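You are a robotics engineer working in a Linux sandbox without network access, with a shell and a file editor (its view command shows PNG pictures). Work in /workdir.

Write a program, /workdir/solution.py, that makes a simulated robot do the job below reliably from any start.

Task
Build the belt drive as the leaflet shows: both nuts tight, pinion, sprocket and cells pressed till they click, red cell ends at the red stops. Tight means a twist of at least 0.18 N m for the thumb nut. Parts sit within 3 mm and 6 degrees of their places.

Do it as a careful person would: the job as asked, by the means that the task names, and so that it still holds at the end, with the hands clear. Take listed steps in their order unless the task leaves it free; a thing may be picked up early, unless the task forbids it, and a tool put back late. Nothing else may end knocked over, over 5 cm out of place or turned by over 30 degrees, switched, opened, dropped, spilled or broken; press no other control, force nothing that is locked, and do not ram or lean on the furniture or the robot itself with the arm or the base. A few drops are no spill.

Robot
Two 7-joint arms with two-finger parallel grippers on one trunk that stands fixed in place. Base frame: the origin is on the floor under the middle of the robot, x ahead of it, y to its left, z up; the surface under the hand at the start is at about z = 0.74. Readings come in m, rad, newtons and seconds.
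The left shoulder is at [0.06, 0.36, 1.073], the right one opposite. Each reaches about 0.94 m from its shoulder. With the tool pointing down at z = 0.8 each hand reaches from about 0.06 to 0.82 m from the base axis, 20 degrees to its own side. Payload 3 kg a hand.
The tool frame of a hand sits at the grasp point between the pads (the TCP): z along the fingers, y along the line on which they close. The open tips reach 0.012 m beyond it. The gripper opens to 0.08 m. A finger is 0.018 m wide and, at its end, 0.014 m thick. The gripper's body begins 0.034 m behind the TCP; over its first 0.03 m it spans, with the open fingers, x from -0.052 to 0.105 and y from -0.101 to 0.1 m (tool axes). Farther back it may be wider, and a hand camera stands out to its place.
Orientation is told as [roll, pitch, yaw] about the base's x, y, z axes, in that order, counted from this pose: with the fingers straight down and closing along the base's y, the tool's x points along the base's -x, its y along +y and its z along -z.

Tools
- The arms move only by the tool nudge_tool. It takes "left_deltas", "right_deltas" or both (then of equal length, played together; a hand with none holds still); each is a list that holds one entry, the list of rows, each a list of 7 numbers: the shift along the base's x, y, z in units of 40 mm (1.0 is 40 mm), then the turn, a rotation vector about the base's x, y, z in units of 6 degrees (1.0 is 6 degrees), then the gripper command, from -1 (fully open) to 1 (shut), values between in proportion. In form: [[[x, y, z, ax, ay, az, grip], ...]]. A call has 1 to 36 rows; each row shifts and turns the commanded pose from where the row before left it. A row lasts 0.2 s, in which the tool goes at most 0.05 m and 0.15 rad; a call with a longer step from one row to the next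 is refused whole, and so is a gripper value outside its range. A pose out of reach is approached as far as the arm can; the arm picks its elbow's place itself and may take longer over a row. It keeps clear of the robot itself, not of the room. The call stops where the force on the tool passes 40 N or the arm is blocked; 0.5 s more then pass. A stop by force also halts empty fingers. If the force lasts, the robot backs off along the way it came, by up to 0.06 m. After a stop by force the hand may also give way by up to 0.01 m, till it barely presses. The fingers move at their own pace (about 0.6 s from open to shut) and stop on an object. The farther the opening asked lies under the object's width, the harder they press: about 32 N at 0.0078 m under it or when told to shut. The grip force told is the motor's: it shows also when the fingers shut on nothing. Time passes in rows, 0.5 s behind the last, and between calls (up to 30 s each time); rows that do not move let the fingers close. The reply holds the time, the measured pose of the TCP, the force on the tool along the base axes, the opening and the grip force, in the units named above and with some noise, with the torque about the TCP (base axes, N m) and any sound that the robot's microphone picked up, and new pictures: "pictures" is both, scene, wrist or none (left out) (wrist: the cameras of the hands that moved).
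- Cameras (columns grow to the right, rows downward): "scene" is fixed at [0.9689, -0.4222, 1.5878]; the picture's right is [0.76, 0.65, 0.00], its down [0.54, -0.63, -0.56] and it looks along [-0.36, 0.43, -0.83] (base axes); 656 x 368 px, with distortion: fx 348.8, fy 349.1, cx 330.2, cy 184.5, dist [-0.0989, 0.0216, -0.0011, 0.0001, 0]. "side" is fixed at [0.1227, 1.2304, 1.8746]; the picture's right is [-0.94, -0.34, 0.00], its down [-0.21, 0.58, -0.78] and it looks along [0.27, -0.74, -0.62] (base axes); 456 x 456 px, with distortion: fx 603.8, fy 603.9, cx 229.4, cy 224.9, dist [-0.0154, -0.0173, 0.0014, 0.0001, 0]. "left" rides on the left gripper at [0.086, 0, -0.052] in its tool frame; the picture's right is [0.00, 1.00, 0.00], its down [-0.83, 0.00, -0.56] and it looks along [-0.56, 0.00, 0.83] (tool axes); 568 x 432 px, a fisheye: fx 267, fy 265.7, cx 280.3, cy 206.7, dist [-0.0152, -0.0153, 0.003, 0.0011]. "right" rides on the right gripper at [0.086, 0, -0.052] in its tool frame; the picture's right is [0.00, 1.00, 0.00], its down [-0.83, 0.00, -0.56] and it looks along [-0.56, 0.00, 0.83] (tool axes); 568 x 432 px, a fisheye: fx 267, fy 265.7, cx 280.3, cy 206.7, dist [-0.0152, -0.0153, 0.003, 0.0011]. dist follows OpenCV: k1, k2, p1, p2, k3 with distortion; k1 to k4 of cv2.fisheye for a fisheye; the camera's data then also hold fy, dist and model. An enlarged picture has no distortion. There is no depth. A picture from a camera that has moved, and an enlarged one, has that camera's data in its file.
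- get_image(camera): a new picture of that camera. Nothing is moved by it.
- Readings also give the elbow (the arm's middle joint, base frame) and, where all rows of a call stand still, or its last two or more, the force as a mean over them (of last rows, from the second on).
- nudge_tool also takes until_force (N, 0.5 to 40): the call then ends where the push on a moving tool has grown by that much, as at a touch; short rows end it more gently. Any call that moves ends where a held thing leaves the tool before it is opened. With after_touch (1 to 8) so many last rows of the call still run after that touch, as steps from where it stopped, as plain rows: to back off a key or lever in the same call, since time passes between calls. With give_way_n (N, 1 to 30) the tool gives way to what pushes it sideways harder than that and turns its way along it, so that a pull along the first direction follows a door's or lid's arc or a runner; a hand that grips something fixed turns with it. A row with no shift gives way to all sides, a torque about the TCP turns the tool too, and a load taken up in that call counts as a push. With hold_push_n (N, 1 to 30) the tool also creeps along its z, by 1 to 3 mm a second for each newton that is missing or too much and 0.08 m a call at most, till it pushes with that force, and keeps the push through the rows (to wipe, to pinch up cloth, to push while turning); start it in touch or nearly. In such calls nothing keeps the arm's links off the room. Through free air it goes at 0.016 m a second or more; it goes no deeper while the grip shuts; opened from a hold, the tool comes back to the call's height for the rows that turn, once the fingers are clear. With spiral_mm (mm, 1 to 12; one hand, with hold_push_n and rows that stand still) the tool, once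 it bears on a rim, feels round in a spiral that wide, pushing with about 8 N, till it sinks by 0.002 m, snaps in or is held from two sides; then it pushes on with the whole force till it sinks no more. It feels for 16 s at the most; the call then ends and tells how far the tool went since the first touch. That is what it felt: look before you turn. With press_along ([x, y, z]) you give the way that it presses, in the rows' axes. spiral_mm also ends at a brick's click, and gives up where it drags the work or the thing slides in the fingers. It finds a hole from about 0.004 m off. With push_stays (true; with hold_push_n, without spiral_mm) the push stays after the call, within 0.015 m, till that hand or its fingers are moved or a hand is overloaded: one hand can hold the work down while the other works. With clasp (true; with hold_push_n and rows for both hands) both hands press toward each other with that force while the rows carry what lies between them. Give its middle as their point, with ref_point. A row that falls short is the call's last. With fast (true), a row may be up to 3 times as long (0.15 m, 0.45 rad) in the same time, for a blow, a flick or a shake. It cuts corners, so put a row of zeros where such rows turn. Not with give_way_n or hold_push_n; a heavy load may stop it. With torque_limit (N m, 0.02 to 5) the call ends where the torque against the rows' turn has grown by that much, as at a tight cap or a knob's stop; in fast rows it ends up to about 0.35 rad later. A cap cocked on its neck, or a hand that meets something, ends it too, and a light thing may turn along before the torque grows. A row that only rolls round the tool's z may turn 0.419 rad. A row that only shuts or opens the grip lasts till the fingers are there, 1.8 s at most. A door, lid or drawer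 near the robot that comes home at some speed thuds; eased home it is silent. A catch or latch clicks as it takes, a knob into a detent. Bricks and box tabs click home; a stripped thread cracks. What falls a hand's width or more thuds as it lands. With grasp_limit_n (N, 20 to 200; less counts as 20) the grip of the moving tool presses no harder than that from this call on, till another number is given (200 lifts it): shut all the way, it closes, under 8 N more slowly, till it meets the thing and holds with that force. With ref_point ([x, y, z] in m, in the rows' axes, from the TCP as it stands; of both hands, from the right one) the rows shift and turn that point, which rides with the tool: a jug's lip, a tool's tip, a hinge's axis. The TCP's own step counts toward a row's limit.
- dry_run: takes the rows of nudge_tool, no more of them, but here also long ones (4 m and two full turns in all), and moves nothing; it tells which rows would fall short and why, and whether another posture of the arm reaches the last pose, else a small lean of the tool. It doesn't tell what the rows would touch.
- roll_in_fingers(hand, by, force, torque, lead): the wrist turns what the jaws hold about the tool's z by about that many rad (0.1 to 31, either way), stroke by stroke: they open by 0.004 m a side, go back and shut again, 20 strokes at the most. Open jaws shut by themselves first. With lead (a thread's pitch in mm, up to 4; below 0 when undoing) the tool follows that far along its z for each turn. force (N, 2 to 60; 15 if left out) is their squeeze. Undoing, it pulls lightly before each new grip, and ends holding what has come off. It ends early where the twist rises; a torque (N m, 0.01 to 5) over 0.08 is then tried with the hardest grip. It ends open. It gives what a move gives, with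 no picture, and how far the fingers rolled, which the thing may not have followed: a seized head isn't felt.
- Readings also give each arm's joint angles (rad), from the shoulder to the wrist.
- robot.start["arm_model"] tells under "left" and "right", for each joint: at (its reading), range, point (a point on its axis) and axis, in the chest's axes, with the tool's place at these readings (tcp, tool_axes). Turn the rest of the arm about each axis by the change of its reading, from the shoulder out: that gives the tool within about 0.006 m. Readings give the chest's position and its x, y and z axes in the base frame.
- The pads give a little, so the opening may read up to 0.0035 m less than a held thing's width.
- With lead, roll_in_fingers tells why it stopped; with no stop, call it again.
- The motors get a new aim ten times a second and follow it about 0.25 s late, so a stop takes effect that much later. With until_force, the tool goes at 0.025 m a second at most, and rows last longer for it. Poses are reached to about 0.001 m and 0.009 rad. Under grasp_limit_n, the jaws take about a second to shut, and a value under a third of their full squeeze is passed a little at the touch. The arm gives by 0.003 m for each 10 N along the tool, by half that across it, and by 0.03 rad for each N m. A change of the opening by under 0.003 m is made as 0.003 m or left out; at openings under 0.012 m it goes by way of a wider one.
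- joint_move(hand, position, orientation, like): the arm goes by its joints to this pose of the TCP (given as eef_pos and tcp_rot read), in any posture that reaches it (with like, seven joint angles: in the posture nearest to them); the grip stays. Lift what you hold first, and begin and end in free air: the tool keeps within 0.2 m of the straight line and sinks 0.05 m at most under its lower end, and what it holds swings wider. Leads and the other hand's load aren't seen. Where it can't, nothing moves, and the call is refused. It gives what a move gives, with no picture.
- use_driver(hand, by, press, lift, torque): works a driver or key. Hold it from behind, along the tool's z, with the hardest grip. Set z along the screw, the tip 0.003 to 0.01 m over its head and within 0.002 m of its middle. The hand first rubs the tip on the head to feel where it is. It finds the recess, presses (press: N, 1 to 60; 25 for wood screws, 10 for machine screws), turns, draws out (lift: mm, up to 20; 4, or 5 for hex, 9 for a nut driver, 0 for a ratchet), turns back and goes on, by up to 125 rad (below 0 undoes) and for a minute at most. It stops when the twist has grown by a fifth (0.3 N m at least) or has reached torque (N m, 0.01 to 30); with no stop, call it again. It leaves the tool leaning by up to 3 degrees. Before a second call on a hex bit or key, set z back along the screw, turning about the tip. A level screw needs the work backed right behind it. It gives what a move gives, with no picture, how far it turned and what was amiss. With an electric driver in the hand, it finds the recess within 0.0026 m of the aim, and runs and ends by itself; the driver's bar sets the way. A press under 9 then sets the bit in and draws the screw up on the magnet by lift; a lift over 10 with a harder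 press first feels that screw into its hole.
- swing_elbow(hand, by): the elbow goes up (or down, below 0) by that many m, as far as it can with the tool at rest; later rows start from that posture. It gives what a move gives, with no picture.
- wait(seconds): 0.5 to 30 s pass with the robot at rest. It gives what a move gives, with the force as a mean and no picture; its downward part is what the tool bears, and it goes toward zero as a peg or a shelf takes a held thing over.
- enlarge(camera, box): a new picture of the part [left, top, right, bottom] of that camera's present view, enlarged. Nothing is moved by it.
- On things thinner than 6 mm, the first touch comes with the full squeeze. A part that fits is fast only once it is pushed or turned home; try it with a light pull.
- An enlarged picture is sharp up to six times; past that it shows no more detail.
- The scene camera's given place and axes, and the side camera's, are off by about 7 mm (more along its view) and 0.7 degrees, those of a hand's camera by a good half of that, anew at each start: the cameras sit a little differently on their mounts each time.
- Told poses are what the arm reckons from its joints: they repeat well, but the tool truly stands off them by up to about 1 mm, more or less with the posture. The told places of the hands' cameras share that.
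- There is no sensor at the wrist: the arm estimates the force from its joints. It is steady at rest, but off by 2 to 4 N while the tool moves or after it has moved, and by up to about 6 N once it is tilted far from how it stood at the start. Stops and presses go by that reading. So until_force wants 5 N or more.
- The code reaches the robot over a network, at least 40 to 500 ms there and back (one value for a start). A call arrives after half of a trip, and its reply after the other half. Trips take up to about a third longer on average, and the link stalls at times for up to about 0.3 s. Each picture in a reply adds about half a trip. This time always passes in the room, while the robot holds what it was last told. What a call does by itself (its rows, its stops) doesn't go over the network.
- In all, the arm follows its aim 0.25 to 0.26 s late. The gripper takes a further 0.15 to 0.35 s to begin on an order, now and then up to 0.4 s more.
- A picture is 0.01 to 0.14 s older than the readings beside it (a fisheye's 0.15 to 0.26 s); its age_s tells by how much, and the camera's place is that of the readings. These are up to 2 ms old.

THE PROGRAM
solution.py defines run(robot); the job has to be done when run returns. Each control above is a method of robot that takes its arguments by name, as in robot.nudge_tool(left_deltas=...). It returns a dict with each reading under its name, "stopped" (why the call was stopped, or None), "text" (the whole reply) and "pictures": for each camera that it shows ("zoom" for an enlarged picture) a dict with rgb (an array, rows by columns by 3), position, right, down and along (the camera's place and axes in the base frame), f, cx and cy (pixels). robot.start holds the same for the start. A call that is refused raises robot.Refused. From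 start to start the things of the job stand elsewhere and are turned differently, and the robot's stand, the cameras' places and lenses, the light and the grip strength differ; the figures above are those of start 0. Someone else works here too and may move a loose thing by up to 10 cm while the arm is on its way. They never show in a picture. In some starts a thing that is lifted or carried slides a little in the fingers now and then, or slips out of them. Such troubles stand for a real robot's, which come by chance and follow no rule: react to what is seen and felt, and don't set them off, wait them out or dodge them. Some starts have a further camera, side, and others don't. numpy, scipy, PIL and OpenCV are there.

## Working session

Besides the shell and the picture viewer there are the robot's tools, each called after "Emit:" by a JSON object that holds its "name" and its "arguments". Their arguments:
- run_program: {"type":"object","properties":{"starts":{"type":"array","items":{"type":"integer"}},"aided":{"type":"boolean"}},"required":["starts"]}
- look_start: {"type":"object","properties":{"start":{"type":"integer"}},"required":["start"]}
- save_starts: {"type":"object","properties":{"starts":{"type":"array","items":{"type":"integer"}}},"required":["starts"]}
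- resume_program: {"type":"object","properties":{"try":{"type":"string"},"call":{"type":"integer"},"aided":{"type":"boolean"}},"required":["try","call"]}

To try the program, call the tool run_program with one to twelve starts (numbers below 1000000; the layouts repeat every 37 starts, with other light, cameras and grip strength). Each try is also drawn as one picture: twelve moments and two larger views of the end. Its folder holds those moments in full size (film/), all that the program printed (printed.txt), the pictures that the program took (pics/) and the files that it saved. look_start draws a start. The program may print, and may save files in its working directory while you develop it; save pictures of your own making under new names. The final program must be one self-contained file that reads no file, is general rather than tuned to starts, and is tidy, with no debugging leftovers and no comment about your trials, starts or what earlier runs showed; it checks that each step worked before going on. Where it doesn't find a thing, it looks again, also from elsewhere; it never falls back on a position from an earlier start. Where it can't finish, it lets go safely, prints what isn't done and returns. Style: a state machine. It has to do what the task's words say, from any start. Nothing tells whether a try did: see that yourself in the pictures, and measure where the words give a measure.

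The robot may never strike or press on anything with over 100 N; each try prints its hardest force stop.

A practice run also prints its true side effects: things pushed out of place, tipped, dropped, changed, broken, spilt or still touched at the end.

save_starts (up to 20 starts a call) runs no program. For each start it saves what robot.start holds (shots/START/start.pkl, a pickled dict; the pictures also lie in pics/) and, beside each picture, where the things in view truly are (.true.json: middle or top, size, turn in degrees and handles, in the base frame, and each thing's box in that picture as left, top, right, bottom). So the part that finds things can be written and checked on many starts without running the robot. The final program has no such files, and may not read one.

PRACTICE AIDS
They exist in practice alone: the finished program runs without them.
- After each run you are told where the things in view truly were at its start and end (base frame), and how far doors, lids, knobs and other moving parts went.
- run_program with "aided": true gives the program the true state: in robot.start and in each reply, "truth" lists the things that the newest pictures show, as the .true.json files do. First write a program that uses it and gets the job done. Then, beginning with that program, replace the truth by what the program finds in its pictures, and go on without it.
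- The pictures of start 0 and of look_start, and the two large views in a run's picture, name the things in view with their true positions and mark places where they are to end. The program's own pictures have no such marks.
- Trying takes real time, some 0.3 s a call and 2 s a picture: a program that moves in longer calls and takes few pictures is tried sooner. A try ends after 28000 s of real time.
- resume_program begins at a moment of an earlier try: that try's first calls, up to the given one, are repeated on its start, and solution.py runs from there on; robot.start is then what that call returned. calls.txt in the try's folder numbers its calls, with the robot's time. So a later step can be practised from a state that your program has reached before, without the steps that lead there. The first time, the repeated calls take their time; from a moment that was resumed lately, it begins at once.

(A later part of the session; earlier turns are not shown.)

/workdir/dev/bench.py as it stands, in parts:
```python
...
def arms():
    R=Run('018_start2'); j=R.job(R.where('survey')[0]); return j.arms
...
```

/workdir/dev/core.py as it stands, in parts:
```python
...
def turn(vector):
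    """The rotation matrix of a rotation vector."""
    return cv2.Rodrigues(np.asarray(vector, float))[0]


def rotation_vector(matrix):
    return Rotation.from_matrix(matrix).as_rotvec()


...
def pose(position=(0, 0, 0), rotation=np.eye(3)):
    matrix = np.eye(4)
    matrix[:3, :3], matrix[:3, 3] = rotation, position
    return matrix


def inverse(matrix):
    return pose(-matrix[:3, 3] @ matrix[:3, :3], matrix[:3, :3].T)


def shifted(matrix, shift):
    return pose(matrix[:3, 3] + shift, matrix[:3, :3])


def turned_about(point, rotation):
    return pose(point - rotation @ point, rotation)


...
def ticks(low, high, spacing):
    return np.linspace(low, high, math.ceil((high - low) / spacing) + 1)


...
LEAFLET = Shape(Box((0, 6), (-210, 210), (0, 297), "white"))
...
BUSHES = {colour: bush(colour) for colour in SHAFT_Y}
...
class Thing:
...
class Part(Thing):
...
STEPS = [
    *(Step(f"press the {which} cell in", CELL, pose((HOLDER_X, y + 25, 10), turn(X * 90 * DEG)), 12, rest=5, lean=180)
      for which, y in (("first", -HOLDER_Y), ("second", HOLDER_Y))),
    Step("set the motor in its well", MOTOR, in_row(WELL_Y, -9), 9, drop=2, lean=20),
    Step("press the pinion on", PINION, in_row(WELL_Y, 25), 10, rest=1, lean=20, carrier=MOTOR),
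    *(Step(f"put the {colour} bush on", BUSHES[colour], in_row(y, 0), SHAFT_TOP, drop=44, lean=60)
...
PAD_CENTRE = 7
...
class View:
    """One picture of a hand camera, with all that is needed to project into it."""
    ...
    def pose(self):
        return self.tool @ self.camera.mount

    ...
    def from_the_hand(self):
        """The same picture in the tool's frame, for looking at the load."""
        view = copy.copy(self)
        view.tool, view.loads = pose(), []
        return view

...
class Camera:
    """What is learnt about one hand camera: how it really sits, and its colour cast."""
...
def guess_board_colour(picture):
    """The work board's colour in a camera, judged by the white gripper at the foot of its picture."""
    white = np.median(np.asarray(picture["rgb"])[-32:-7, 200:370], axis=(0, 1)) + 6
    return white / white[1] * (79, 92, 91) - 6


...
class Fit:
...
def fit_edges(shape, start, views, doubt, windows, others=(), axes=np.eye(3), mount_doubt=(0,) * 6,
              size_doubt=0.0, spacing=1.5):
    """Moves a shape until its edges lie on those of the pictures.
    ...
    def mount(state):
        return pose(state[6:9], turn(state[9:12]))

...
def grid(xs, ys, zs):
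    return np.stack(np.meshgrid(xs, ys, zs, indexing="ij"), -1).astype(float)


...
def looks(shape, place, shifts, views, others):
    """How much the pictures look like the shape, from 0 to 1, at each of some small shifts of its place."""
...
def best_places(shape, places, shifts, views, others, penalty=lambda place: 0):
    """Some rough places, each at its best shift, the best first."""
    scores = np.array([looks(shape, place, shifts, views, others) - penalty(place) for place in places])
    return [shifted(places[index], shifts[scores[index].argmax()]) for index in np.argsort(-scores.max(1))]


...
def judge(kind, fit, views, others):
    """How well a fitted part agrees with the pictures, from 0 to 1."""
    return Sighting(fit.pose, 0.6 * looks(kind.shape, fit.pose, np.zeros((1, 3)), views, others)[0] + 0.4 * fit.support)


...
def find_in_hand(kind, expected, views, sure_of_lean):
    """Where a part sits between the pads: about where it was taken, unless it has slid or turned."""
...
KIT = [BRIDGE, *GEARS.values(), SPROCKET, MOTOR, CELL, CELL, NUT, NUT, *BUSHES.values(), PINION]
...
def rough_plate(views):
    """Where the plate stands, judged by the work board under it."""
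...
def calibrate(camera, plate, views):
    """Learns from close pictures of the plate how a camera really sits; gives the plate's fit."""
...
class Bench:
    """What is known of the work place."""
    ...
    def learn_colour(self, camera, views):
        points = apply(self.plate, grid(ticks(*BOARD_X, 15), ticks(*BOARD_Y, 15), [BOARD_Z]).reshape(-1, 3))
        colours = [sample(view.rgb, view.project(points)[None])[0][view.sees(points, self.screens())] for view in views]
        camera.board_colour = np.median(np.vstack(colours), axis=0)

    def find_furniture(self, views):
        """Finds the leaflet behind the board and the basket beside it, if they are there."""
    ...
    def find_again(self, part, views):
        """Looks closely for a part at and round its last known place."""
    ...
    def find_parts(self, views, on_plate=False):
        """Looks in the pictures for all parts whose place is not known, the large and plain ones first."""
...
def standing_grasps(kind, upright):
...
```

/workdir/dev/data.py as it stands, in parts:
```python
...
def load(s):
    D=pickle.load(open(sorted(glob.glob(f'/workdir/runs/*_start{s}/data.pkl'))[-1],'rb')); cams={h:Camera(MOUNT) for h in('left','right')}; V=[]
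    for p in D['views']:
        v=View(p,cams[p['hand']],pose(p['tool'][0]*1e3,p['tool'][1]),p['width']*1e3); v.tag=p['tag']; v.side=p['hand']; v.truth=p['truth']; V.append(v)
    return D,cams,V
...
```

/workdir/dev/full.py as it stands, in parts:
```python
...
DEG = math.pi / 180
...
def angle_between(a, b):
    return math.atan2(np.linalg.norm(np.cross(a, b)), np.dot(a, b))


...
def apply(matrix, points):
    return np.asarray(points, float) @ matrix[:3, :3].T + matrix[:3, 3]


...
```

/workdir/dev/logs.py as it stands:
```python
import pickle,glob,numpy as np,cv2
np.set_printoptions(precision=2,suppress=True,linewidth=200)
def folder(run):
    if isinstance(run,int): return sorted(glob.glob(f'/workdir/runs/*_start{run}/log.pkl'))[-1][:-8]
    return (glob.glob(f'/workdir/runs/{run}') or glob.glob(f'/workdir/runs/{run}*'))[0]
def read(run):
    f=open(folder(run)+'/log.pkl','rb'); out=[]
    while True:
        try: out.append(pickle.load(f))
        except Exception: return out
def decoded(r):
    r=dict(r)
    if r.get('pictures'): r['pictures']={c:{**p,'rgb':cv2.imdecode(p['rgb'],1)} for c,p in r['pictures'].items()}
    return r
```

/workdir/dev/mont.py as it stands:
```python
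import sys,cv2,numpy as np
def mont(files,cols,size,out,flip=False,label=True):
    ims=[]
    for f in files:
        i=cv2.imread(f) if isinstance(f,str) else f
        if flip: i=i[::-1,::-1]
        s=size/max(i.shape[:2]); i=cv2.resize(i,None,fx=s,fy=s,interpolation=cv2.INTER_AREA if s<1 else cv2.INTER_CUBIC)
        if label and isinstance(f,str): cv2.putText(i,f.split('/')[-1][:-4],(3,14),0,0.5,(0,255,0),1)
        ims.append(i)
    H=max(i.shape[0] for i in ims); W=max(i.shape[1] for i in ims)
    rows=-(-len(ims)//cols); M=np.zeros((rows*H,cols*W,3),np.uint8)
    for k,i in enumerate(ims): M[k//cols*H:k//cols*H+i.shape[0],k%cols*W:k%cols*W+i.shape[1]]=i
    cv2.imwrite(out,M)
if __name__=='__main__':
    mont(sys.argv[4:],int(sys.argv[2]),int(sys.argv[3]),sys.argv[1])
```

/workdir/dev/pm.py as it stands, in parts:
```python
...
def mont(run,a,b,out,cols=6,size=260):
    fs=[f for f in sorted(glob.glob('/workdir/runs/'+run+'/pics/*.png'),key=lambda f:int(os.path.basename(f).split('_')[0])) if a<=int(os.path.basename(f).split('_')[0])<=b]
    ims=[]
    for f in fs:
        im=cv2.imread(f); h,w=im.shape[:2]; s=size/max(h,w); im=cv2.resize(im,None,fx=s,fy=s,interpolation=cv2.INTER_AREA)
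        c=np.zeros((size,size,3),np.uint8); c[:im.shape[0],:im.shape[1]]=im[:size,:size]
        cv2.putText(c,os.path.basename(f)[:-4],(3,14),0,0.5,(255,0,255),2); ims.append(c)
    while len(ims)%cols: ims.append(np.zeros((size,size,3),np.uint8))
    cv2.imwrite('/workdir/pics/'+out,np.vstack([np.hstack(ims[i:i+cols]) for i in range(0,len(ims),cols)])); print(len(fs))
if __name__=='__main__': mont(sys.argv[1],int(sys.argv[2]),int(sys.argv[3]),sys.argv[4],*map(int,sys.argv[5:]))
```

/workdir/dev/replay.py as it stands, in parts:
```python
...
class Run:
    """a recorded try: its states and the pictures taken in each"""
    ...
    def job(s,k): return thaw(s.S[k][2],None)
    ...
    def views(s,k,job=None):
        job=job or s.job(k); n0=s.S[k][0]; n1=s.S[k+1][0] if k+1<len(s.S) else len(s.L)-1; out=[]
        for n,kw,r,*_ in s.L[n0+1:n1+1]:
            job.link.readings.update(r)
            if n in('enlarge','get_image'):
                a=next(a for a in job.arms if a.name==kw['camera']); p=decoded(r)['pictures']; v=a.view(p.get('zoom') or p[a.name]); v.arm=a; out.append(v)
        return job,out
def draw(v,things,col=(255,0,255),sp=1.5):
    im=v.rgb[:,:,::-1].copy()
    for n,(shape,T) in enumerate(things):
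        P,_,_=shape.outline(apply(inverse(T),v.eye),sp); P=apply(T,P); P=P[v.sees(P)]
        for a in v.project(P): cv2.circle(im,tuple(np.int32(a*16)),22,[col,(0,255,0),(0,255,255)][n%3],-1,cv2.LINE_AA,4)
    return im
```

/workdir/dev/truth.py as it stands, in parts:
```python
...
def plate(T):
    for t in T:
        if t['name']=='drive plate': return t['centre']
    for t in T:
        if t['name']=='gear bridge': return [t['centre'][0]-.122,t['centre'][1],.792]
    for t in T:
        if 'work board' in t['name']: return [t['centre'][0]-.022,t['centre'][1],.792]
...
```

View /workdir/pics/m255.png

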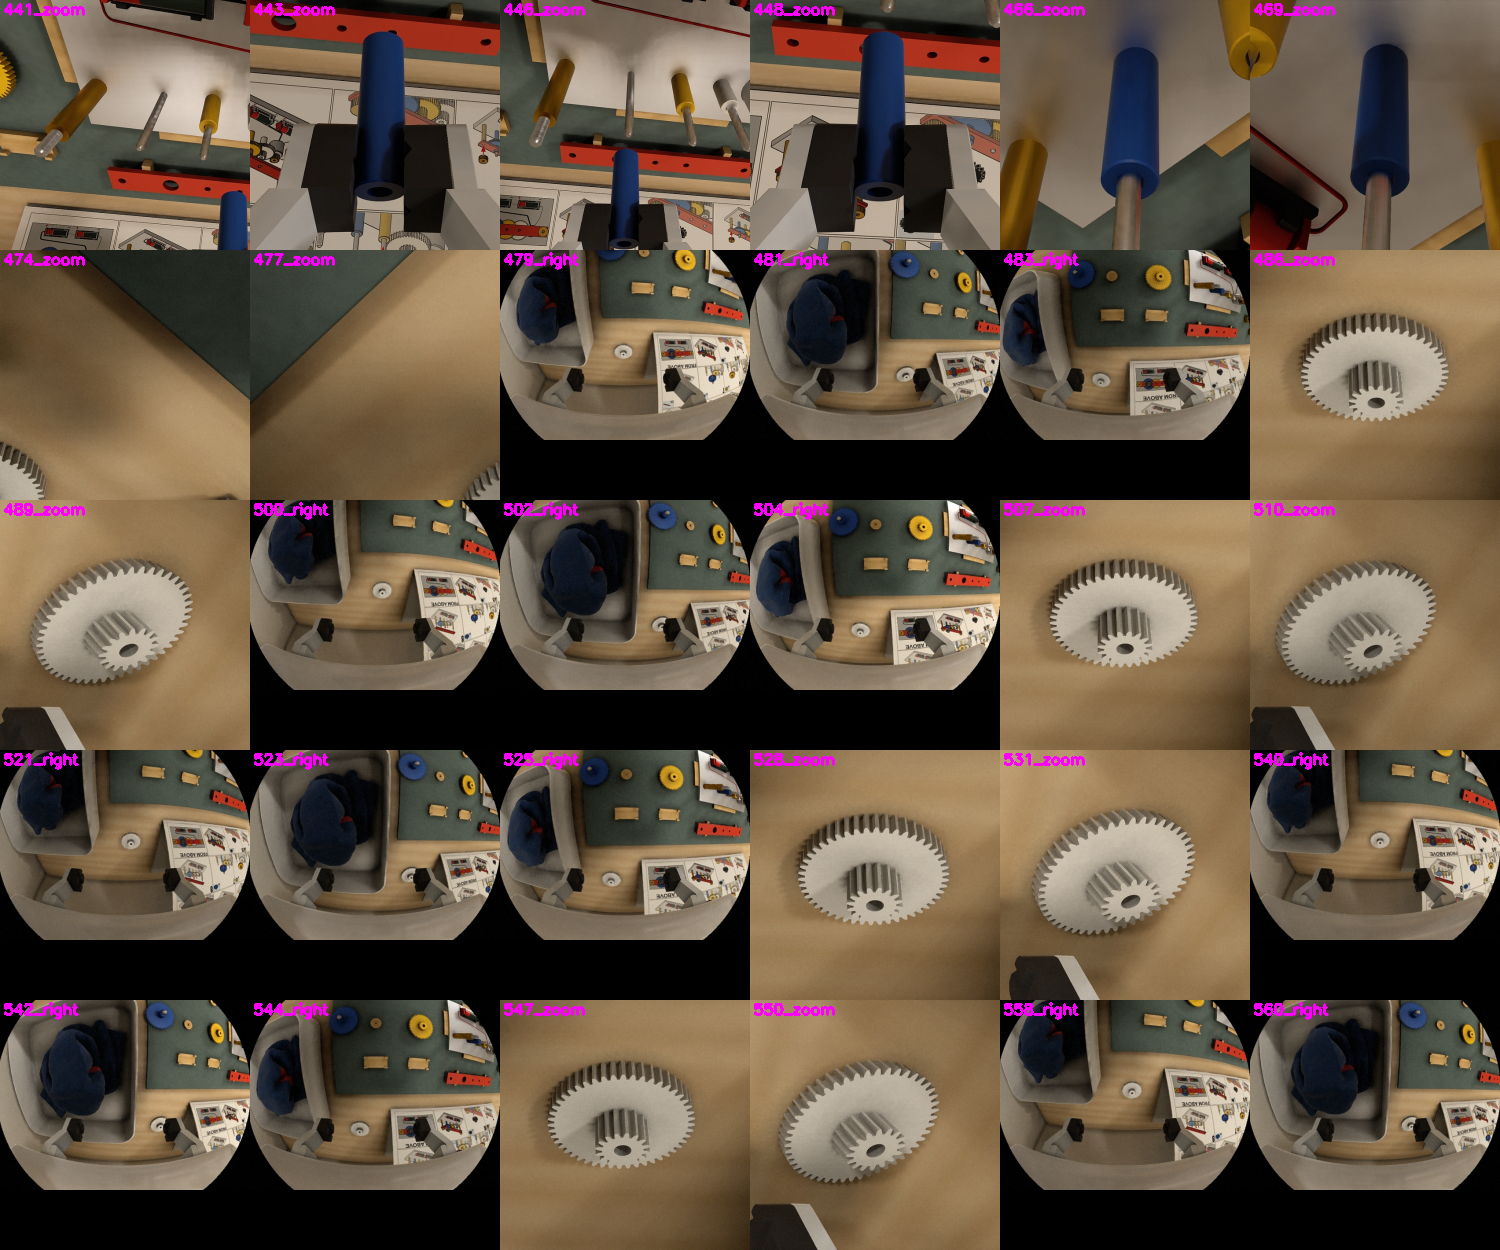

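View /workdir/pics/m234.png

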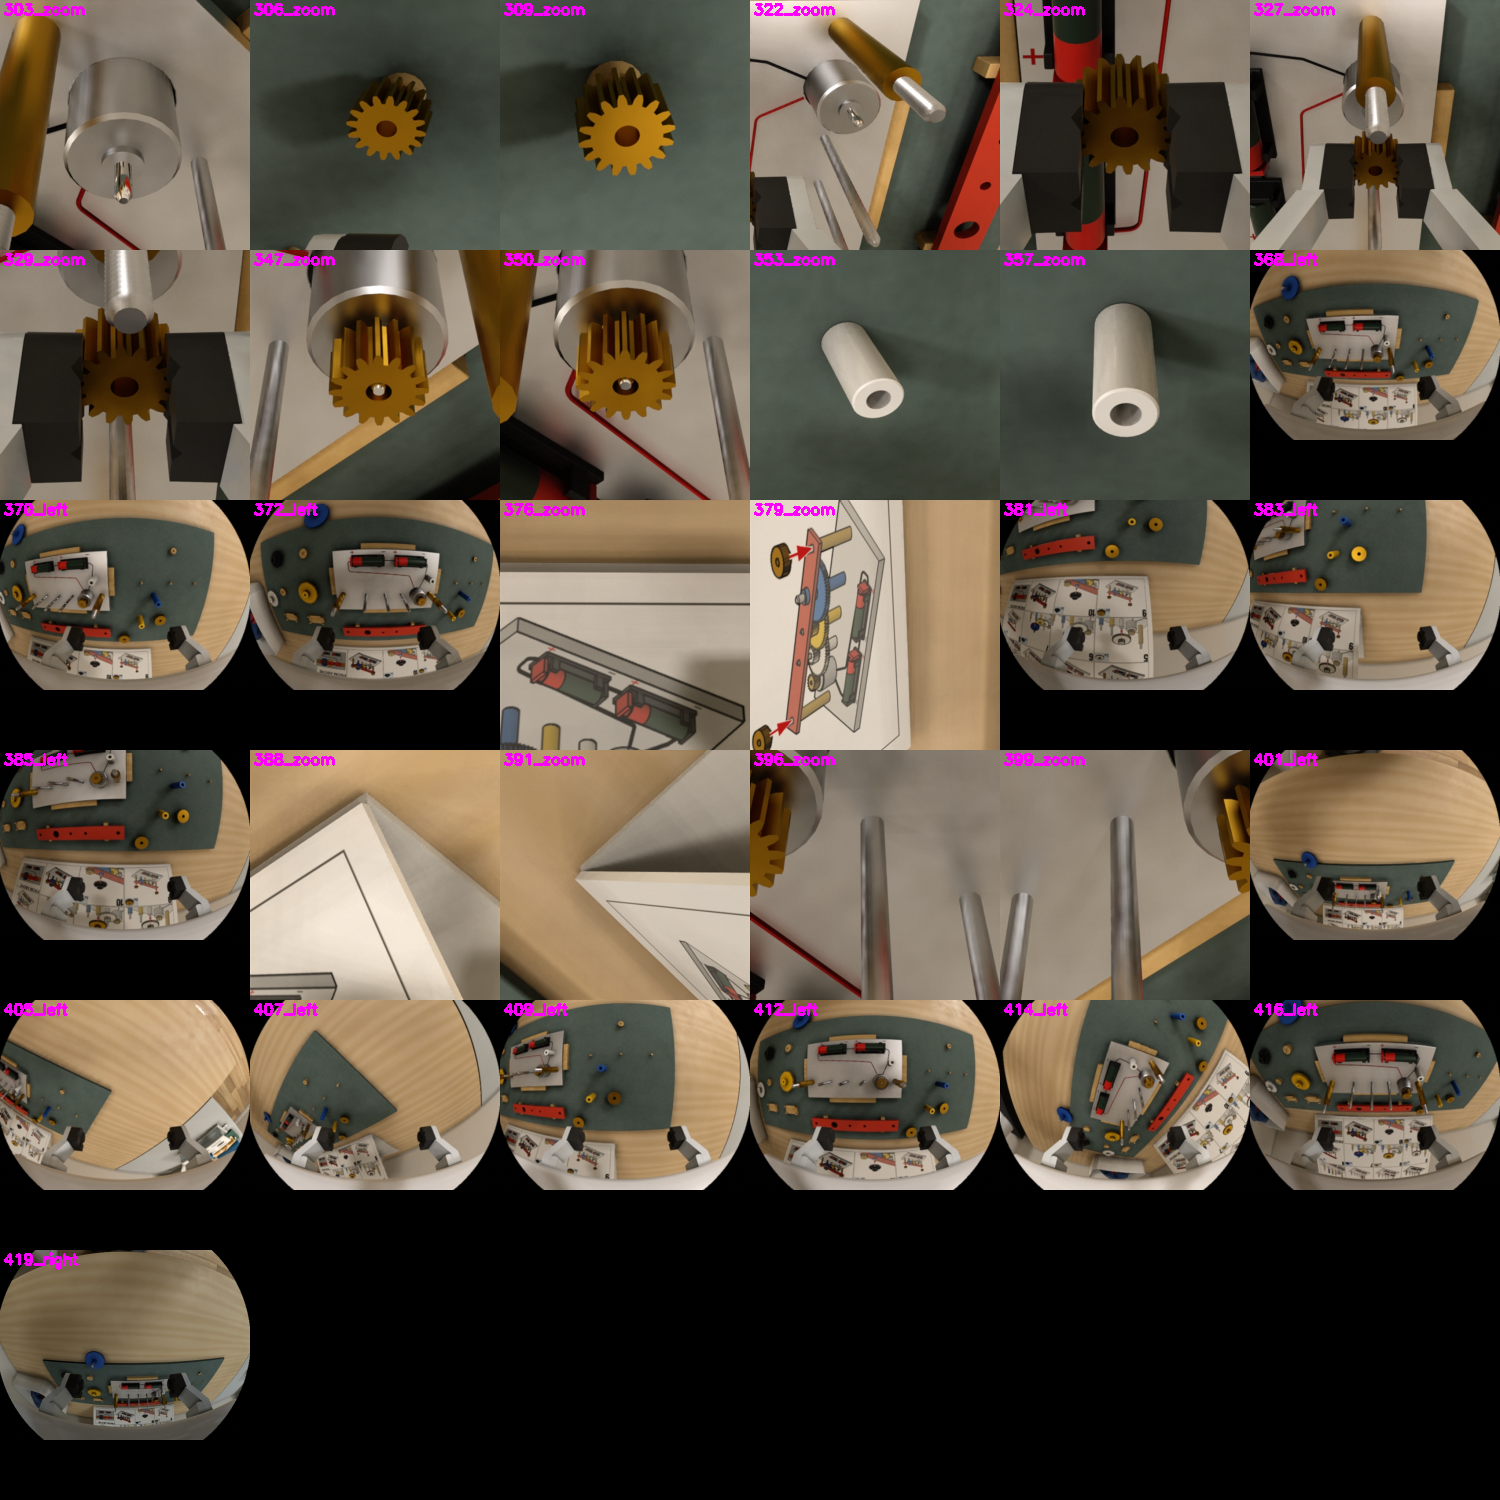

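```bash
cd /workdir/runs; cat 028_start253/pics/300_zoom.json; echo; cat 028_start253/pics/010_left.json; echo; cd ../dev; cat replay.py; python3 - <<'EOF'
from logs import *
from core import *
np.set_printoptions(precision=3,suppress=True)
for run in ('027_start222','027_start231','026_start200'):
    L=read(run)
    for n,k,r,w,c in L[:2]:
        h=k['camera']; p=r['pictures'][h]
        print(run,h,{a:b for a,b in p.items() if a in('position','right','down','along')}, r.get(h+'_eef_pos'))
EOF
```

```text
{"position": [0.6414, 0.1632, 0.9351], "right": [0.9912, -0.1321, 0.0062], "down": [-0.1128, -0.8205, 0.5604], "along": [-0.0689, -0.5562, -0.8282], "f": 1177.2, "cx": 262.7, "cy": -183.0, "age_s": 0.219}
{"position": [0.3686, 0.2465, 1.0114], "right": [0.001, 1.0, -0.0002], "down": [0.8266, -0.0007, 0.5628], "along": [0.5628, -0.0007, -0.8266], "f": 267.0, "cx": 280.3, "cy": 206.7, "fy": 265.7, "dist": [-0.0152, -0.0153, 0.003, 0.0011], "model": "fisheye", "age_s": 0.23}
import full, functools
from full import *
from full import _f as F_,_diff as D_,_tilt as T_
from logs import *
from mont import mont
class Run:
    """a recorded try: its states and the pictures taken in each"""
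    def __init__(s,run):
        s.dir=folder(run); s.name=s.dir.split('/')[-1]; s.L=read(run); s.S=states(s.dir)
    def job(s,k): return thaw(s.S[k][2],None)
    def where(s,name): return [k for k,x in enumerate(s.S) if x[1]==name]
    def views(s,k,job=None):
        job=job or s.job(k); n0=s.S[k][0]; n1=s.S[k+1][0] if k+1<len(s.S) else len(s.L)-1; out=[]
        for n,kw,r,*_ in s.L[n0+1:n1+1]:
            job.link.readings.update(r)
            if n in('enlarge','get_image'):
                a=next(a for a in job.arms if a.name==kw['camera']); p=decoded(r)['pictures']; v=a.view(p.get('zoom') or p[a.name]); v.arm=a; out.append(v)
        return job,out
def draw(v,things,col=(255,0,255),sp=1.5):
    im=v.rgb[:,:,::-1].copy()
    for n,(shape,T) in enumerate(things):
        P,_,_=shape.outline(apply(inverse(T),v.eye),sp); P=apply(T,P); P=P[v.sees(P)]
        for a in v.project(P): cv2.circle(im,tuple(np.int32(a*16)),22,[col,(0,255,0),(0,255,255)][n%3],-1,cv2.LINE_AA,4)
    return imTraceback (most recent call last):
  File "<stdin>", line 7, in <module>
KeyError: 'camera'
```

```bash
cd /workdir/dev; cat > fr.py <<'EOF'
"""views of a try of the final build, rebuilt from its saved pictures"""
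import glob,json,os,pickle
from replay import *
np.set_printoptions(precision=2,suppress=True,linewidth=160)
MOUNT=Run('027_start222').job(0).arms[0].camera.mount.copy()
class Final:
    def __init__(s,run):
        s.dir='/workdir/runs/'+run
        s.files={int(os.path.basename(f).split('_')[0]):f for f in glob.glob(s.dir+'/pics/*.png') if not os.path.basename(f).startswith('000')}
        s.nums=sorted(s.files)
        s.cam={h:Camera(MOUNT.copy(),guess_board_colour(s.pic(n))) for h,n in(('left',1),('right',2))}
        try: s.cam,s.plate,s.furniture,s.parts=pickle.load(open(f'/tmp/fr_{run}.pkl','rb'))
        except Exception:
            s.survey(); pickle.dump((s.cam,s.plate,s.furniture,s.parts),open(f'/tmp/fr_{run}.pkl','wb'))
    def pic(s,n):
        p=json.load(open(s.files[n][:-4]+'.json')); p['rgb']=cv2.imread(s.files[n])[:,:,::-1].copy(); return p
    def tool(s,n):
        p=json.load(open(s.files[n][:-4]+'.json')); axes=np.transpose([p[a] for a in('right','down','along')])
        return pose(1000*np.array(p['position']),Rotation.from_matrix(axes).as_matrix())@inverse(MOUNT)
    def view(s,n,hand=None,opening=80,load=None):
        hand=hand or os.path.basename(s.files[n]).split('_')[1][:-4]
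        return View(s.pic(n),s.cam[hand],s.tool(n),opening,load)
    def survey(s):
        n=s.nums[2:]; b=Bench(rough_plate([s.view(k) for k in n[:2]])); views={}; plates=[]
        for h,part in(('left',n[2:12]),('right',n[12:22])):
            views[h]=[s.view(k) for k in part[:5]]
            fit=calibrate(s.cam[h],b.plate,[s.view(k,h) for k in part[5:]]); b.plate=fit.pose; b.learn_colour(s.cam[h],views[h]); plates.append(fit.pose)
        d=inverse(plates[0])@plates[1]; b.plate=plates[0]@pose(d[:3,3]/2,turn(rotation_vector(d[:3,:3])/2))
        b.find_furniture([v for h in views for v in views[h][1:3]]); b.find_parts([v for h in views for v in views[h]])
        s.plate=b.plate; s.furniture=[(('LEAFLET' if t.shape is LEAFLET else 'BASKET'),t.pose) for t in b.furniture]
        s.parts=[(KIT.index(p.kind),p.pose) for p in b.parts]
    def bench(s,done):
        b=Bench(s.plate); b.furniture=[Thing(globals()[n],p) for n,p in s.furniture]; b.parts=[Part(KIT[k].shape,p,KIT[k]) for k,p in s.parts]; b.surveyed=True
        for st in STEPS[:done]:
            p=next(p for p in b.parts if p.kind is st.kind and not p.fitted); p.pose=b.plate@st.seat; p.fitted=True
        return b
if __name__=='__main__':
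    for r in('028_start253','028_start234','028_start255'):
        f=Final(r); print(r,f.plate[:3,3],len(f.parts),[(n,p[:3,3]) for n,p in f.furniture])
    f=Final('028_start253')
    for n in f.nums:
        if 280<n<400: t=f.tool(n); print(n,os.path.basename(f.files[n]),t[:3,3],t[:3,2])
EOF
python3 fr.py
```

```text
028_start253 [658.55  43.   761.  ] 14 [('LEAFLET', array([875.63,  50.99, 744.7 ])), ('BASKET', array([ 781.63, -451.96,  740.  ]))]
028_start234 [658.2   94.09 761.  ] 14 [('LEAFLET', array([859.74,  91.37, 744.7 ])), ('BASKET', array([ 798.25, -401.45,  740.  ]))]
028_start255 [657.98  43.66 761.  ] 14 [('LEAFLET', array([866.8 ,  33.58, 744.7 ])), ('BASKET', array([ 780.94, -451.34,  740.  ]))]
282 282_zoom.png [681.91 314.01 824.04] [ 0.    0.02 -1.  ]
285 285_zoom.png [737.1  313.31 803.71] [ 0.    0.02 -1.  ]
298 298_zoom.png [629.72  77.02 883.78] [ 0.01  0.   -1.  ]
300 300_zoom.png [629.72  77.02 883.78] [ 0.01  0.   -1.  ]
303 303_zoom.png [683.82  68.61 862.04] [ 0. -0. -1.]
305 305_zoom.png [683.82  68.61 862.04] [ 0. -0. -1.]
322 322_zoom.png [635.18  96.48 879.52] [-0.17 -0.43 -0.89]
324 324_zoom.png [635.28  96.48 879.61] [-0.17 -0.43 -0.89]
327 327_zoom.png [685.75  74.58 859.17] [-0.16 -0.43 -0.89]
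329 329_zoom.png [685.75  74.58 859.17] [-0.16 -0.43 -0.89]
344 344_zoom.png [634.76  95.86 878.9 ] [-0.17 -0.43 -0.89]
346 346_zoom.png [634.75  95.86 878.9 ] [-0.17 -0.43 -0.89]
349 349_zoom.png [684.97  74.49 859.81] [-0.16 -0.43 -0.89]
351 351_zoom.png [684.98  74.49 859.8 ] [-0.16 -0.43 -0.89]
366 366_zoom.png [683.35  68.85 817.94] [ 0.   -0.01 -1.  ]
370 370_zoom.png [684.7   67.75 816.87] [ 0.  0. -1.]
372 372_left.png [645.52  68.9  929.65] [ 0. -0. -1.]
374 374_left.png [715.39 148.97 900.25] [-0.2   0.   -0.98]
376 376_left.png [715.64 -11.33 899.45] [-0.21  0.   -0.98]
380 380_zoom.png [ 807.08 -144.74  831.77] [ 0.51 -0.24 -0.83]
384 384_zoom.png [ 792.3  -196.98  810.15] [ 0.51 -0.24 -0.83]
388 388_zoom.png [684.16  69.34 818.53] [ 0. -0. -1.]
391 391_zoom.png [683.21  68.44 818.61] [ 0. -0. -1.]
394 394_left.png [378.43 102.89 929.55] [ 0.  0. -1.]
396 396_left.png [460.04 373.41 930.58] [-0.   -0.01 -1.  ]
399 399_left.png [678.81 422.03 930.18] [ 0.  0. -1.]
```

```bash
cd /workdir/dev; cat > t_253.py <<'EOF'
from fr import *
import core
f=Final('028_start253'); kind=BUSHES['white']
g=next(iter([g for g in standing_grasps(kind,True) if g.lean==0 and g.cost==0]))
exp=inverse(g.tool); print(exp)
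ims=[]
for pair in((300,305),(324,329),(346,351)):
    views=[f.view(n,'left',11).from_the_hand() for n in pair]
    fit=fit_edges(kind.shape,exp,views,(0.3,0.5,0.3,0.004,0.004,0.004),(1.5,1,.6,.6),size_doubt=.02)
    kept=judge(kind,fit,views,()); print('kept',kept.score,fit.support,looks(kind.shape,fit.pose,np.zeros((1,3)),views,()),D_(exp,fit.pose))
    r=find_in_hand(kind,exp,views,True); print('res',r.score,looks(kind.shape,r.pose,np.zeros((1,3)),views,()),D_(exp,r.pose))
    ims+=[draw(v,[(kind.shape,kept.pose),(kind.shape,r.pose)]) for v in views]
cv2.imwrite('../pics/a.png',np.vstack([np.hstack([cv2.resize(i,(480,480)) for i in ims[k::2]]) for k in(0,1)]))
EOF
python3 t_253.py
```

```text
[[-1.  0.  0.  0.]
 [ 0.  1.  0.  0.]
 [ 0.  0. -1. 25.]
 [ 0.  0.  0.  1.]]Traceback (most recent call last):
  File "/workdir/dev/t_253.py", line 10, in <module>
    kept=judge(kind,fit,views,()); print('kept',kept.score,fit.support,looks(kind.shape,fit.pose,np.zeros((1,3)),views,()),D_(exp,fit.pose))
                                                                                                                           ~~^^^^^^^^^^^^^^
TypeError: _diff() missing 1 required positional argument: 'b'
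```

View /workdir/pics/a.png

```text
The path /workdir/pics/a.png does not exist. Please provide a valid path.
```

```bash
cd /workdir/dev; grep -n "def _diff" -A4 full.py; cat >> fr.py <<'EOF'
def dd(a,b,kind=None):
    m=kind.shape.middle if kind else np.zeros(3)
    return 'd%s ang %.1f'%(F_(apply(b,m)-apply(a,m)),angle_between(a[:3,2],b[:3,2])/DEG)
EOF
sed -i 's/D_(exp,\([a-z.]*\))/dd(exp,\1,kind)/' t_253.py; python3 t_253.py
```

```text
2152:def _diff(shape, a, b): return _f(apply(a, shape.middle) - apply(b, shape.middle)) + ' rot' + _f(rotation_vector(a[:3, :3] @ b[:3, :3].T) / DEG)
2153-def spy(owner, name, show):
2154-    get = owner.get if isinstance(owner, dict) else lambda n: getattr(owner, n)
2155-    f = get(name)
2156-    def g(*a, **k):
[[-1.  0.  0.  0.]
 [ 0.  1.  0.  0.]
 [ 0.  0. -1. 25.]
 [ 0.  0.  0.  1.]]
kept 0.5635282463703065 0.7325229485829671 [0.45] d(-0.6,0.8,-0.9) ang 0.3
res 0.5635282463703065 [0.45] d(-0.6,0.8,-0.9) ang 0.3
kept 0.24542570497535243 0.4653494441718386 [0.1] d(-0.2,0.8,-0.2) ang 0.1
res 0.24542570497535243 [0.1] d(-0.2,0.8,-0.2) ang 0.1
kept 0.2473049156536885 0.4512930097635726 [0.11] d(-0.2,0.8,-0.2) ang 0.1
res 0.2473049156536885 [0.11] d(-0.2,0.8,-0.2) ang 0.1
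```

View /workdir/pics/a.png

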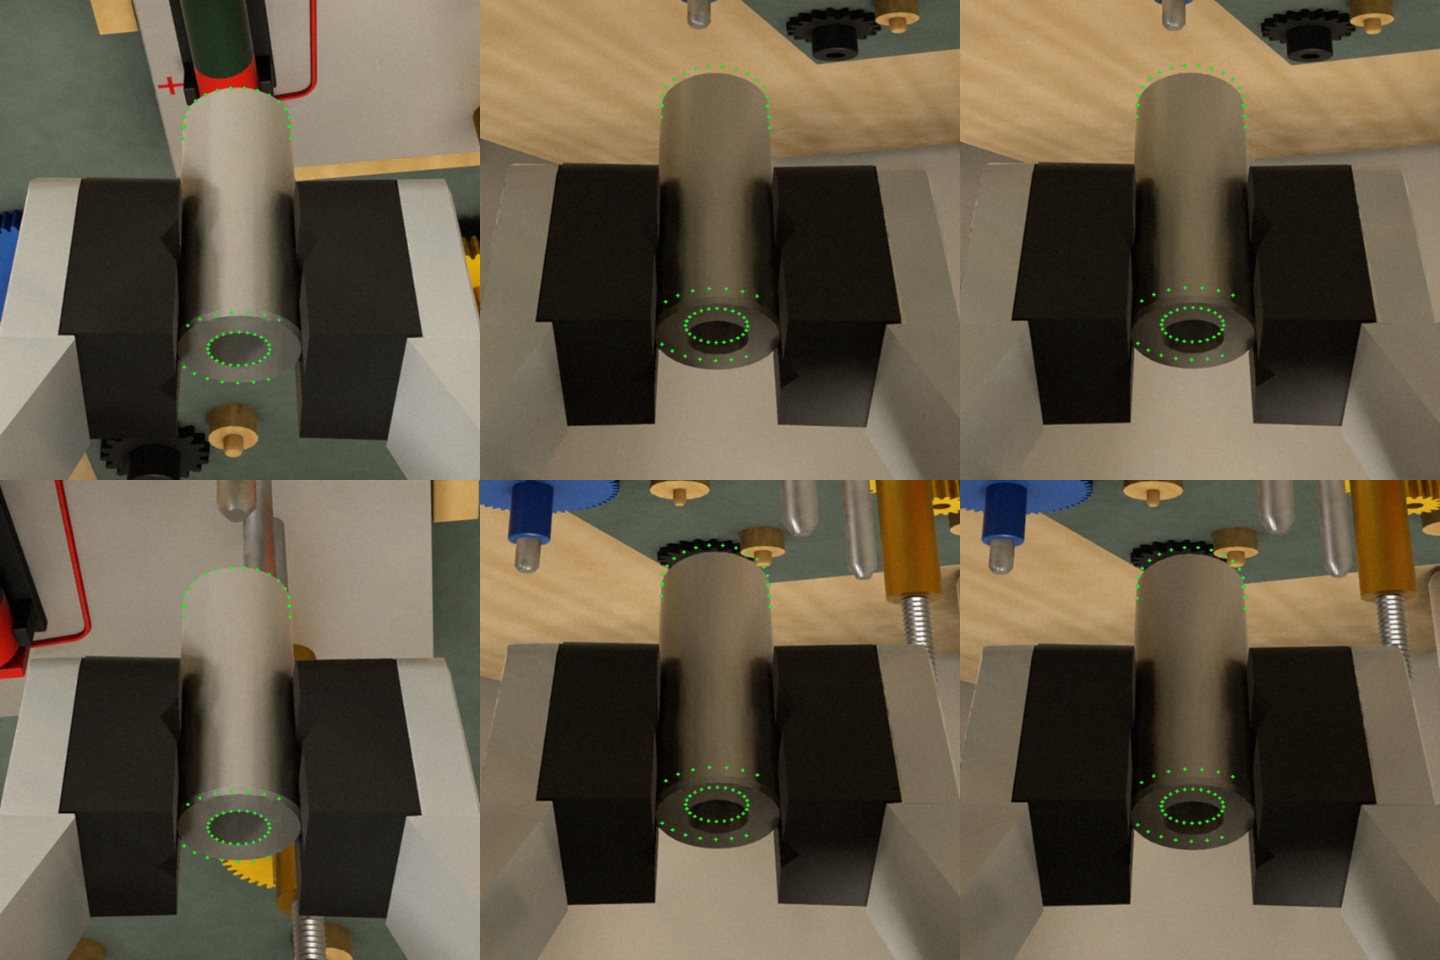

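```bash
cd /workdir/dev; cat > t_253.py <<'EOF'
from fr import *
import core
f=Final('028_start253'); kind=BUSHES['white']
b=f.bench(4); part=next(p for p in b.parts if p.kind is kind)
s=b.find_again(part,[f.view(n,'left') for n in(282,285)]); print(s.score,s.pose[:3,3],s.pose[:3,2])
g=next(iter([g for g in standing_grasps(kind,True) if g.lean==0 and g.cost==0]))
exp0=inverse(g.tool)
def cands(kind,expected,views):
    angles = np.arange(-50, 51, 10) * DEG * min(1, 25 / kind.shape.reach)
    places = [turned_about(PAD_CENTRE * Z, turn(Y * angle)) @ expected for angle in angles]
    shifts = grid(ticks(-9, 9, 1.5), [0], ticks(-6, 15, 1.5)).reshape(-1, 3)
    angle = min(0.15, 3 / kind.shape.reach)
    fits = [fit_edges(kind.shape, start, views, (2, 0.5, 2, 0.01, angle, 0.01), (2, 1.5, 1, 0.6, 0.6)) for start in best_places(kind.shape, places, shifts, views, ())[:3]]
    return [(judge(kind,fit,views,()),fit.support) for fit in fits]
for op in(10,11,12):
  for dx,dz in((0,0),(.7,0),(-.7,0),(0,.7),(0,-.7),(.7,.7)):
    exp=shifted(exp0,(dx,0,dz))
    views=[f.view(n,'left',op).from_the_hand() for n in (300,305)]
    fit=fit_edges(kind.shape,exp,views,(0.3,0.5,0.3,0.004,0.004,0.004),(1.5,1,.6,.6),size_doubt=.02)
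    kept=judge(kind,fit,views,()); print(op,dx,dz,'kept %.2f sup %.2f'%(kept.score,fit.support),dd(exp0,fit.pose,kind),' | '.join('%.2f sup %.2f %s'%(c.score,su,dd(exp0,c.pose,kind)) for c,su in cands(kind,exp,views)))
EOF
python3 t_253.py
```

```text
0.882716559168118 [738.56 315.79 749.91] [0. 0. 1.]
10 0 0 kept 0.58 sup 0.76 d(-0.6,0.8,-0.9) ang 0.3 0.35 sup 0.38 d(6.3,-0.2,-7.8) ang 26.8 | 0.61 sup 0.83 d(-0.9,0.8,-0.6) ang 1.5 | 0.37 sup 0.30 d(-7.5,-0.0,-1.8) ang 47.6
10 0.7 0 kept 0.30 sup 0.37 d(0.6,0.7,-0.1) ang 0.0 0.52 sup 0.65 d(0.6,0.3,-2.7) ang 27.5 | 0.31 sup 0.26 d(-9.7,-0.2,0.3) ang 49.5 | 0.61 sup 0.83 d(-0.9,0.8,-0.7) ang 1.4
10 -0.7 0 kept 0.59 sup 0.78 d(-1.1,0.8,-0.6) ang 0.4 0.38 sup 0.32 d(-8.1,-0.0,-1.5) ang 47.2 | 0.52 sup 0.64 d(0.6,0.3,-2.7) ang 27.4 | 0.61 sup 0.83 d(-1.0,0.8,-0.6) ang 1.5
10 0 0.7 kept 0.25 sup 0.22 d(0.0,-0.2,0.8) ang 0.2 0.52 sup 0.63 d(0.8,0.2,-2.8) ang 27.7 | 0.31 sup 0.25 d(-12.3,-0.1,1.7) ang 47.6 | 0.52 sup 0.62 d(-0.6,0.7,-2.1) ang 27.2
10 0 -0.7 kept 0.58 sup 0.78 d(-0.3,0.8,-1.1) ang 0.3 0.61 sup 0.83 d(-1.0,0.8,-0.6) ang 1.5 | 0.31 sup 0.28 d(-11.1,-0.1,1.0) ang 49.7 | 0.45 sup 0.52 d(1.7,-0.1,-2.2) ang 41.4
10 0.7 0.7 kept 0.24 sup 0.21 d(0.5,0.1,0.5) ang 0.4 0.51 sup 0.60 d(0.9,0.2,-2.9) ang 27.7 | 0.31 sup 0.26 d(-13.3,-0.2,2.0) ang 46.0 | 0.52 sup 0.64 d(0.8,0.3,-2.8) ang 27.5
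11 0 0 kept 0.56 sup 0.73 d(-0.6,0.8,-0.9) ang 0.3 0.33 sup 0.36 d(6.2,-0.2,-7.7) ang 26.8 | 0.60 sup 0.81 d(-0.9,0.8,-0.6) ang 1.4 | 0.33 sup 0.26 d(-10.0,0.0,0.5) ang 47.5
11 0.7 0 kept 0.29 sup 0.37 d(0.6,0.7,-0.1) ang 0.1 0.50 sup 0.63 d(0.6,0.3,-2.7) ang 27.5 | 0.60 sup 0.81 d(-0.9,0.8,-0.7) ang 1.4 | 0.46 sup 0.50 d(-3.8,0.7,1.2) ang 28.2
11 -0.7 0 kept 0.57 sup 0.73 d(-1.1,0.8,-0.6) ang 0.3 0.29 sup 0.23 d(-9.4,-0.1,0.1) ang 48.1 | 0.60 sup 0.81 d(-1.0,0.8,-0.6) ang 1.5 | 0.51 sup 0.63 d(0.5,0.4,-2.7) ang 27.3
11 0 0.7 kept 0.25 sup 0.25 d(-0.0,-0.5,0.8) ang 0.2 0.50 sup 0.61 d(0.8,0.3,-2.8) ang 27.7 | 0.31 sup 0.28 d(-11.5,-0.1,1.3) ang 49.6 | 0.52 sup 0.64 d(-0.4,0.5,-2.1) ang 27.1
11 0 -0.7 kept 0.56 sup 0.74 d(-0.3,0.8,-1.1) ang 0.3 0.60 sup 0.81 d(-1.0,0.8,-0.6) ang 1.5 | 0.31 sup 0.23 d(-8.5,-0.2,-0.6) ang 48.6 | 0.43 sup 0.50 d(-0.6,0.7,-1.9) ang 14.6
11 0.7 0.7 kept 0.22 sup 0.21 d(0.5,0.1,0.5) ang 0.4 0.49 sup 0.59 d(0.9,0.2,-2.8) ang 27.8 | 0.51 sup 0.62 d(0.8,0.3,-2.8) ang 27.5 | 0.40 sup 0.57 d(7.9,0.8,-7.6) ang 8.0
12 0 0 kept 0.55 sup 0.72 d(-0.6,0.8,-0.9) ang 0.2 0.36 sup 0.35 d(-9.8,-0.0,0.5) ang 46.9 | 0.58 sup 0.79 d(-1.0,0.8,-0.6) ang 1.5 | 0.33 sup 0.36 d(6.2,-0.2,-7.7) ang 27.1
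12 0.7 0 kept 0.30 sup 0.38 d(0.6,0.7,-0.1) ang 0.1 0.49 sup 0.62 d(0.6,0.3,-2.7) ang 27.5 | 0.58 sup 0.80 d(-0.9,0.8,-0.6) ang 1.6 | 0.34 sup 0.29 d(-9.5,-0.1,0.3) ang 47.3
12 -0.7 0 kept 0.55 sup 0.73 d(-1.1,0.8,-0.6) ang 0.3 0.36 sup 0.32 d(-5.5,0.1,-2.8) ang 46.0 | 0.58 sup 0.79 d(-1.1,0.8,-0.5) ang 1.6 | 0.48 sup 0.59 d(0.5,0.4,-2.7) ang 27.4
12 0 0.7 kept 0.21 sup 0.18 d(0.0,-0.1,0.7) ang 0.3 0.35 sup 0.33 d(-11.2,-0.0,1.6) ang 47.2 | 0.49 sup 0.59 d(0.8,0.3,-2.8) ang 27.7 | 0.41 sup 0.45 d(-0.8,0.8,-1.8) ang 19.1
12 0 -0.7 kept 0.55 sup 0.73 d(-0.3,0.8,-1.1) ang 0.3 0.34 sup 0.31 d(-9.0,-0.0,-0.0) ang 47.2 | 0.58 sup 0.80 d(-1.1,0.8,-0.5) ang 1.6 | 0.45 sup 0.56 d(1.8,-0.2,-2.2) ang 42.2
12 0.7 0.7 kept 0.23 sup 0.23 d(0.5,0.0,0.5) ang 0.4 0.48 sup 0.59 d(0.8,0.2,-2.8) ang 27.8 | 0.42 sup 0.51 d(-0.6,0.8,-1.8) ang 15.3 | 0.39 sup 0.49 d(6.7,1.0,-6.7) ang 6.4
```

```bash
cd /workdir/dev; cat t_slips.py; sed -n '/^def _diff/,$p' full.py | head -70; cat logs.py
```

```text
from logs import *
import glob,numpy as np
for d in sorted(glob.glob('/workdir/runs/0[12]*_*')):
    try: L=read(d.split('/')[-1])
    except Exception as e: continue
    rolls=[]
    for i,(n,k,r,*_) in enumerate(L):
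        t=r.get('text','')
        if 'left the tool' in t:
            h='left' if 'left_deltas' in k else 'right'
            j=max(j for j in range(i) if L[j][0]=='nudge_tool' and h+'_deltas' in L[j][1] and L[j][1][h+'_deltas'][0][-1][6]<.99)
            print(d.split('/')[-1],i,'SLIP t+%.0f'%(r['time_s']-L[j+1][2]['time_s']),'w %.0f'%(1e3*L[j+1][2][h+'_width']),np.round(np.array(L[j+1][2][h+'_eef_pos'])*1e3),np.round(np.array(r[h+'_eef_pos'])*1e3),[x for x in t.splitlines() if x.startswith('heard')])
        if n=='roll_in_fingers' and k['by']>5: rolls.append(' '.join(x.split(':',1)[1][-22:] for x in t.splitlines() if x.startswith(('fingers rolled','stopped:'))))
    if rolls: print(d.split('/')[-1],'   ',' |'.join(rolls))
def _diff(shape, a, b): return _f(apply(a, shape.middle) - apply(b, shape.middle)) + ' rot' + _f(rotation_vector(a[:3, :3] @ b[:3, :3].T) / DEG)
def spy(owner, name, show):
    get = owner.get if isinstance(owner, dict) else lambda n: getattr(owner, n)
    f = get(name)
    def g(*a, **k):
        r = f(*a, **k); t = show(r, *a, **k)
        if t: print('     ', t, flush=True)
        return r
    if isinstance(owner, dict): owner[name] = g
    else: setattr(owner, name, g)
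def _after(l, c, k, r):
    h = k['hand']
    if c == 'joint_move': return 'straighten %s %s' % (h, _f(r[h + '_joint angles']))
    t = l.robot.get_image(camera=h).get('truth') or [] if 'truth' in l.robot.start else []
    p = np.array(r[h + '_eef_pos']) * 1e3
    return 'roll %s %s %s' % (_f(p), ' '.join(x[-28:] for x in r['text'].splitlines() if x.startswith(('fingers', 'stopped', 'heard'))), [(_f(np.array(x['centre']) * 1e3), x.get('yaw'), x.get('tilt')) for x in t if x['name'] == 'thumb nut' and x['centre'][2] > .8])
def instrument():
    G = globals()
    if __name__ != 'full':
        import builtins
        spyfile = open('spy.txt', 'w')
        def both(*a, **k):
            builtins.print(*a, file=spyfile, flush=True)
            if not a[0].startswith(('[', ' ', 'Done')): builtins.print(' '.join(map(str, a))[:220])
        G['print'] = both
    spy(Link, 'call', lambda r, l, c, **k: c in ('roll_in_fingers', 'joint_move') and _after(l, c, k, r))
    spy(Bench, 'find_again', lambda r, b, p, v: 'seen %s %.2f at %s tilt %.1f moved %s' % (p.kind.name, r.score, _f(apply(inverse(b.plate) @ r.pose, p.shape.middle)), _tilt(r.pose), _f(apply(r.pose, p.shape.middle) - p.middle)))
    spy(Bench, 'find_on_seat', lambda r, b, st, seat, v: 'seated? %.2f %s' % (r.score, _diff(st.kind.shape, r.pose, seat)))
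    spy(Bench, 'measure_seat', lambda r, b, st, v: 'seat ' + _diff(st.kind.shape, r, b.plate @ st.seat))
    spy(Bench, 'find_parts', lambda r, b, *a, **k: 'missing %s' % [k.name for k in b.missing()])
    spy(Bench, 'find_on_top', lambda r, b, *a, **k: 'on top: missing %s' % [k.name for k in b.missing()])
    spy(G, 'find_in_hand', lambda r, k, e, *a: 'in hand %.2f %s' % (r.score, _diff(k.shape, r.pose, e)))
    spy(G, 'calibrate', lambda r, *a: 'plate %s %.2f' % (_f(r.pose[:3, 3]), r.support))
    for _n in ('plan_pick', 'plan_push'): spy(G, _n, lambda r, *a, **k: len(a) > 4 and (r.arm and ('' if r.push is None else 'PUSH ' + _f(r.push)) + 'plan %s cost %.1f lean %.0f skew %.0f tilt %.0f st %.0f' % (r.arm.name, r.cost, r.grasp.lean, r.grasp.skew / DEG, 180 - _tilt(r.pick), r.arm.posture(r.pick)[0]) or 'no plan'))
    spy(Arm, 'feel_towards', lambda r, a, *g, **k: r and 'touch, off by %s' % _f(a.pose[:3, 3] - g[-1][:3, 3]))
    spy(Arm, 'push_down', lambda r, a, f, *g, **k: 'push %s %s z %.1f clicks %d %s' % (f, k, a.pose[2, 3], a.link.clicks, r['stopped'] or ''))
    out = open('states.pkl', 'wb')
    for name in STATES:
        def wrap(f):
            @functools.wraps(f)
            def g(job):
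                rec = job.link.robot
                print('[%d] %s t%.0f' % (rec.n, f.__name__, job.link.readings['time_s']), flush=True)
                pickle.dump((rec.n, f.__name__, freeze(job)), out); out.flush()
                return f(job)
            return g
        setattr(Job, name, wrap(getattr(Job, name)))
STATES = [n for n in 'find_plate survey search_for_part choose_part inspect pick_up set_down aim insert release press tighten verify recover finish push_out regrip look_near_by look_all_over look_on_top'.split() if hasattr(Job, n)]
def states(folder):
    f = open(folder + '/states.pkl', 'rb'); out = []
    while True:
        try: out.append(pickle.load(f))
        except Exception: return out
def run(robot):
    rec = Recorder(robot); instrument()
    if RESUME:
        folder, n, name = RESUME[:3]
        data = [d for k, s, d in states(glob.glob('/workdir/runs/' + folder)[0]) if k == n and s == name][-1]
        job = thaw(data, rec); job.link.readings.update(robot.start)
        if len(RESUME) > 3: job.steps = job.steps[:RESUME[3]]
        job.run(getattr(job, name))
    else:
        job = Job(rec); job.steps = job.steps[:NSTEPS] if isinstance(NSTEPS, int) else [STEPS[i] for i in NSTEPS]; job.run(job.find_plate)
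    if TWIST and not job.steps and 'truth' in robot.start: twist_test(job)
def twist_test(job):
    arm = job.arms[0]
    tools = np.array([job.bench.plate @ in_row(POST_Y, 79) @ pose(rotation=attitude_of(0 * Z, a * DEG)) for a in (90, -90, 0)]); T = tools[arm.strain(tools).argmin()]
    yaw = lambda: [x['yaw'] for x in job.link.robot.get_image(camera=arm.name)['truth'] if x['name'] == 'thumb nut' and abs(x['centre'][1] * 1e3 - T[1, 3]) < 9]
    arm.set_fingers(36); job.pilot.approach(arm, shifted(T, 25 * Z), T); out = [yaw()]
    for by, tq in ((2, 0.18), (2, 0.4)):
import pickle,glob,numpy as np,cv2
np.set_printoptions(precision=2,suppress=True,linewidth=200)
def folder(run):
    if isinstance(run,int): return sorted(glob.glob(f'/workdir/runs/*_start{run}/log.pkl'))[-1][:-8]
    return (glob.glob(f'/workdir/runs/{run}') or glob.glob(f'/workdir/runs/{run}*'))[0]
def read(run):
    f=open(folder(run)+'/log.pkl','rb'); out=[]
    while True:
        try: out.append(pickle.load(f))
        except Exception: return out
def decoded(r):
    r=dict(r)
    if r.get('pictures'): r['pictures']={c:{**p,'rgb':cv2.imdecode(p['rgb'],1)} for c,p in r['pictures'].items()}
    return r
```

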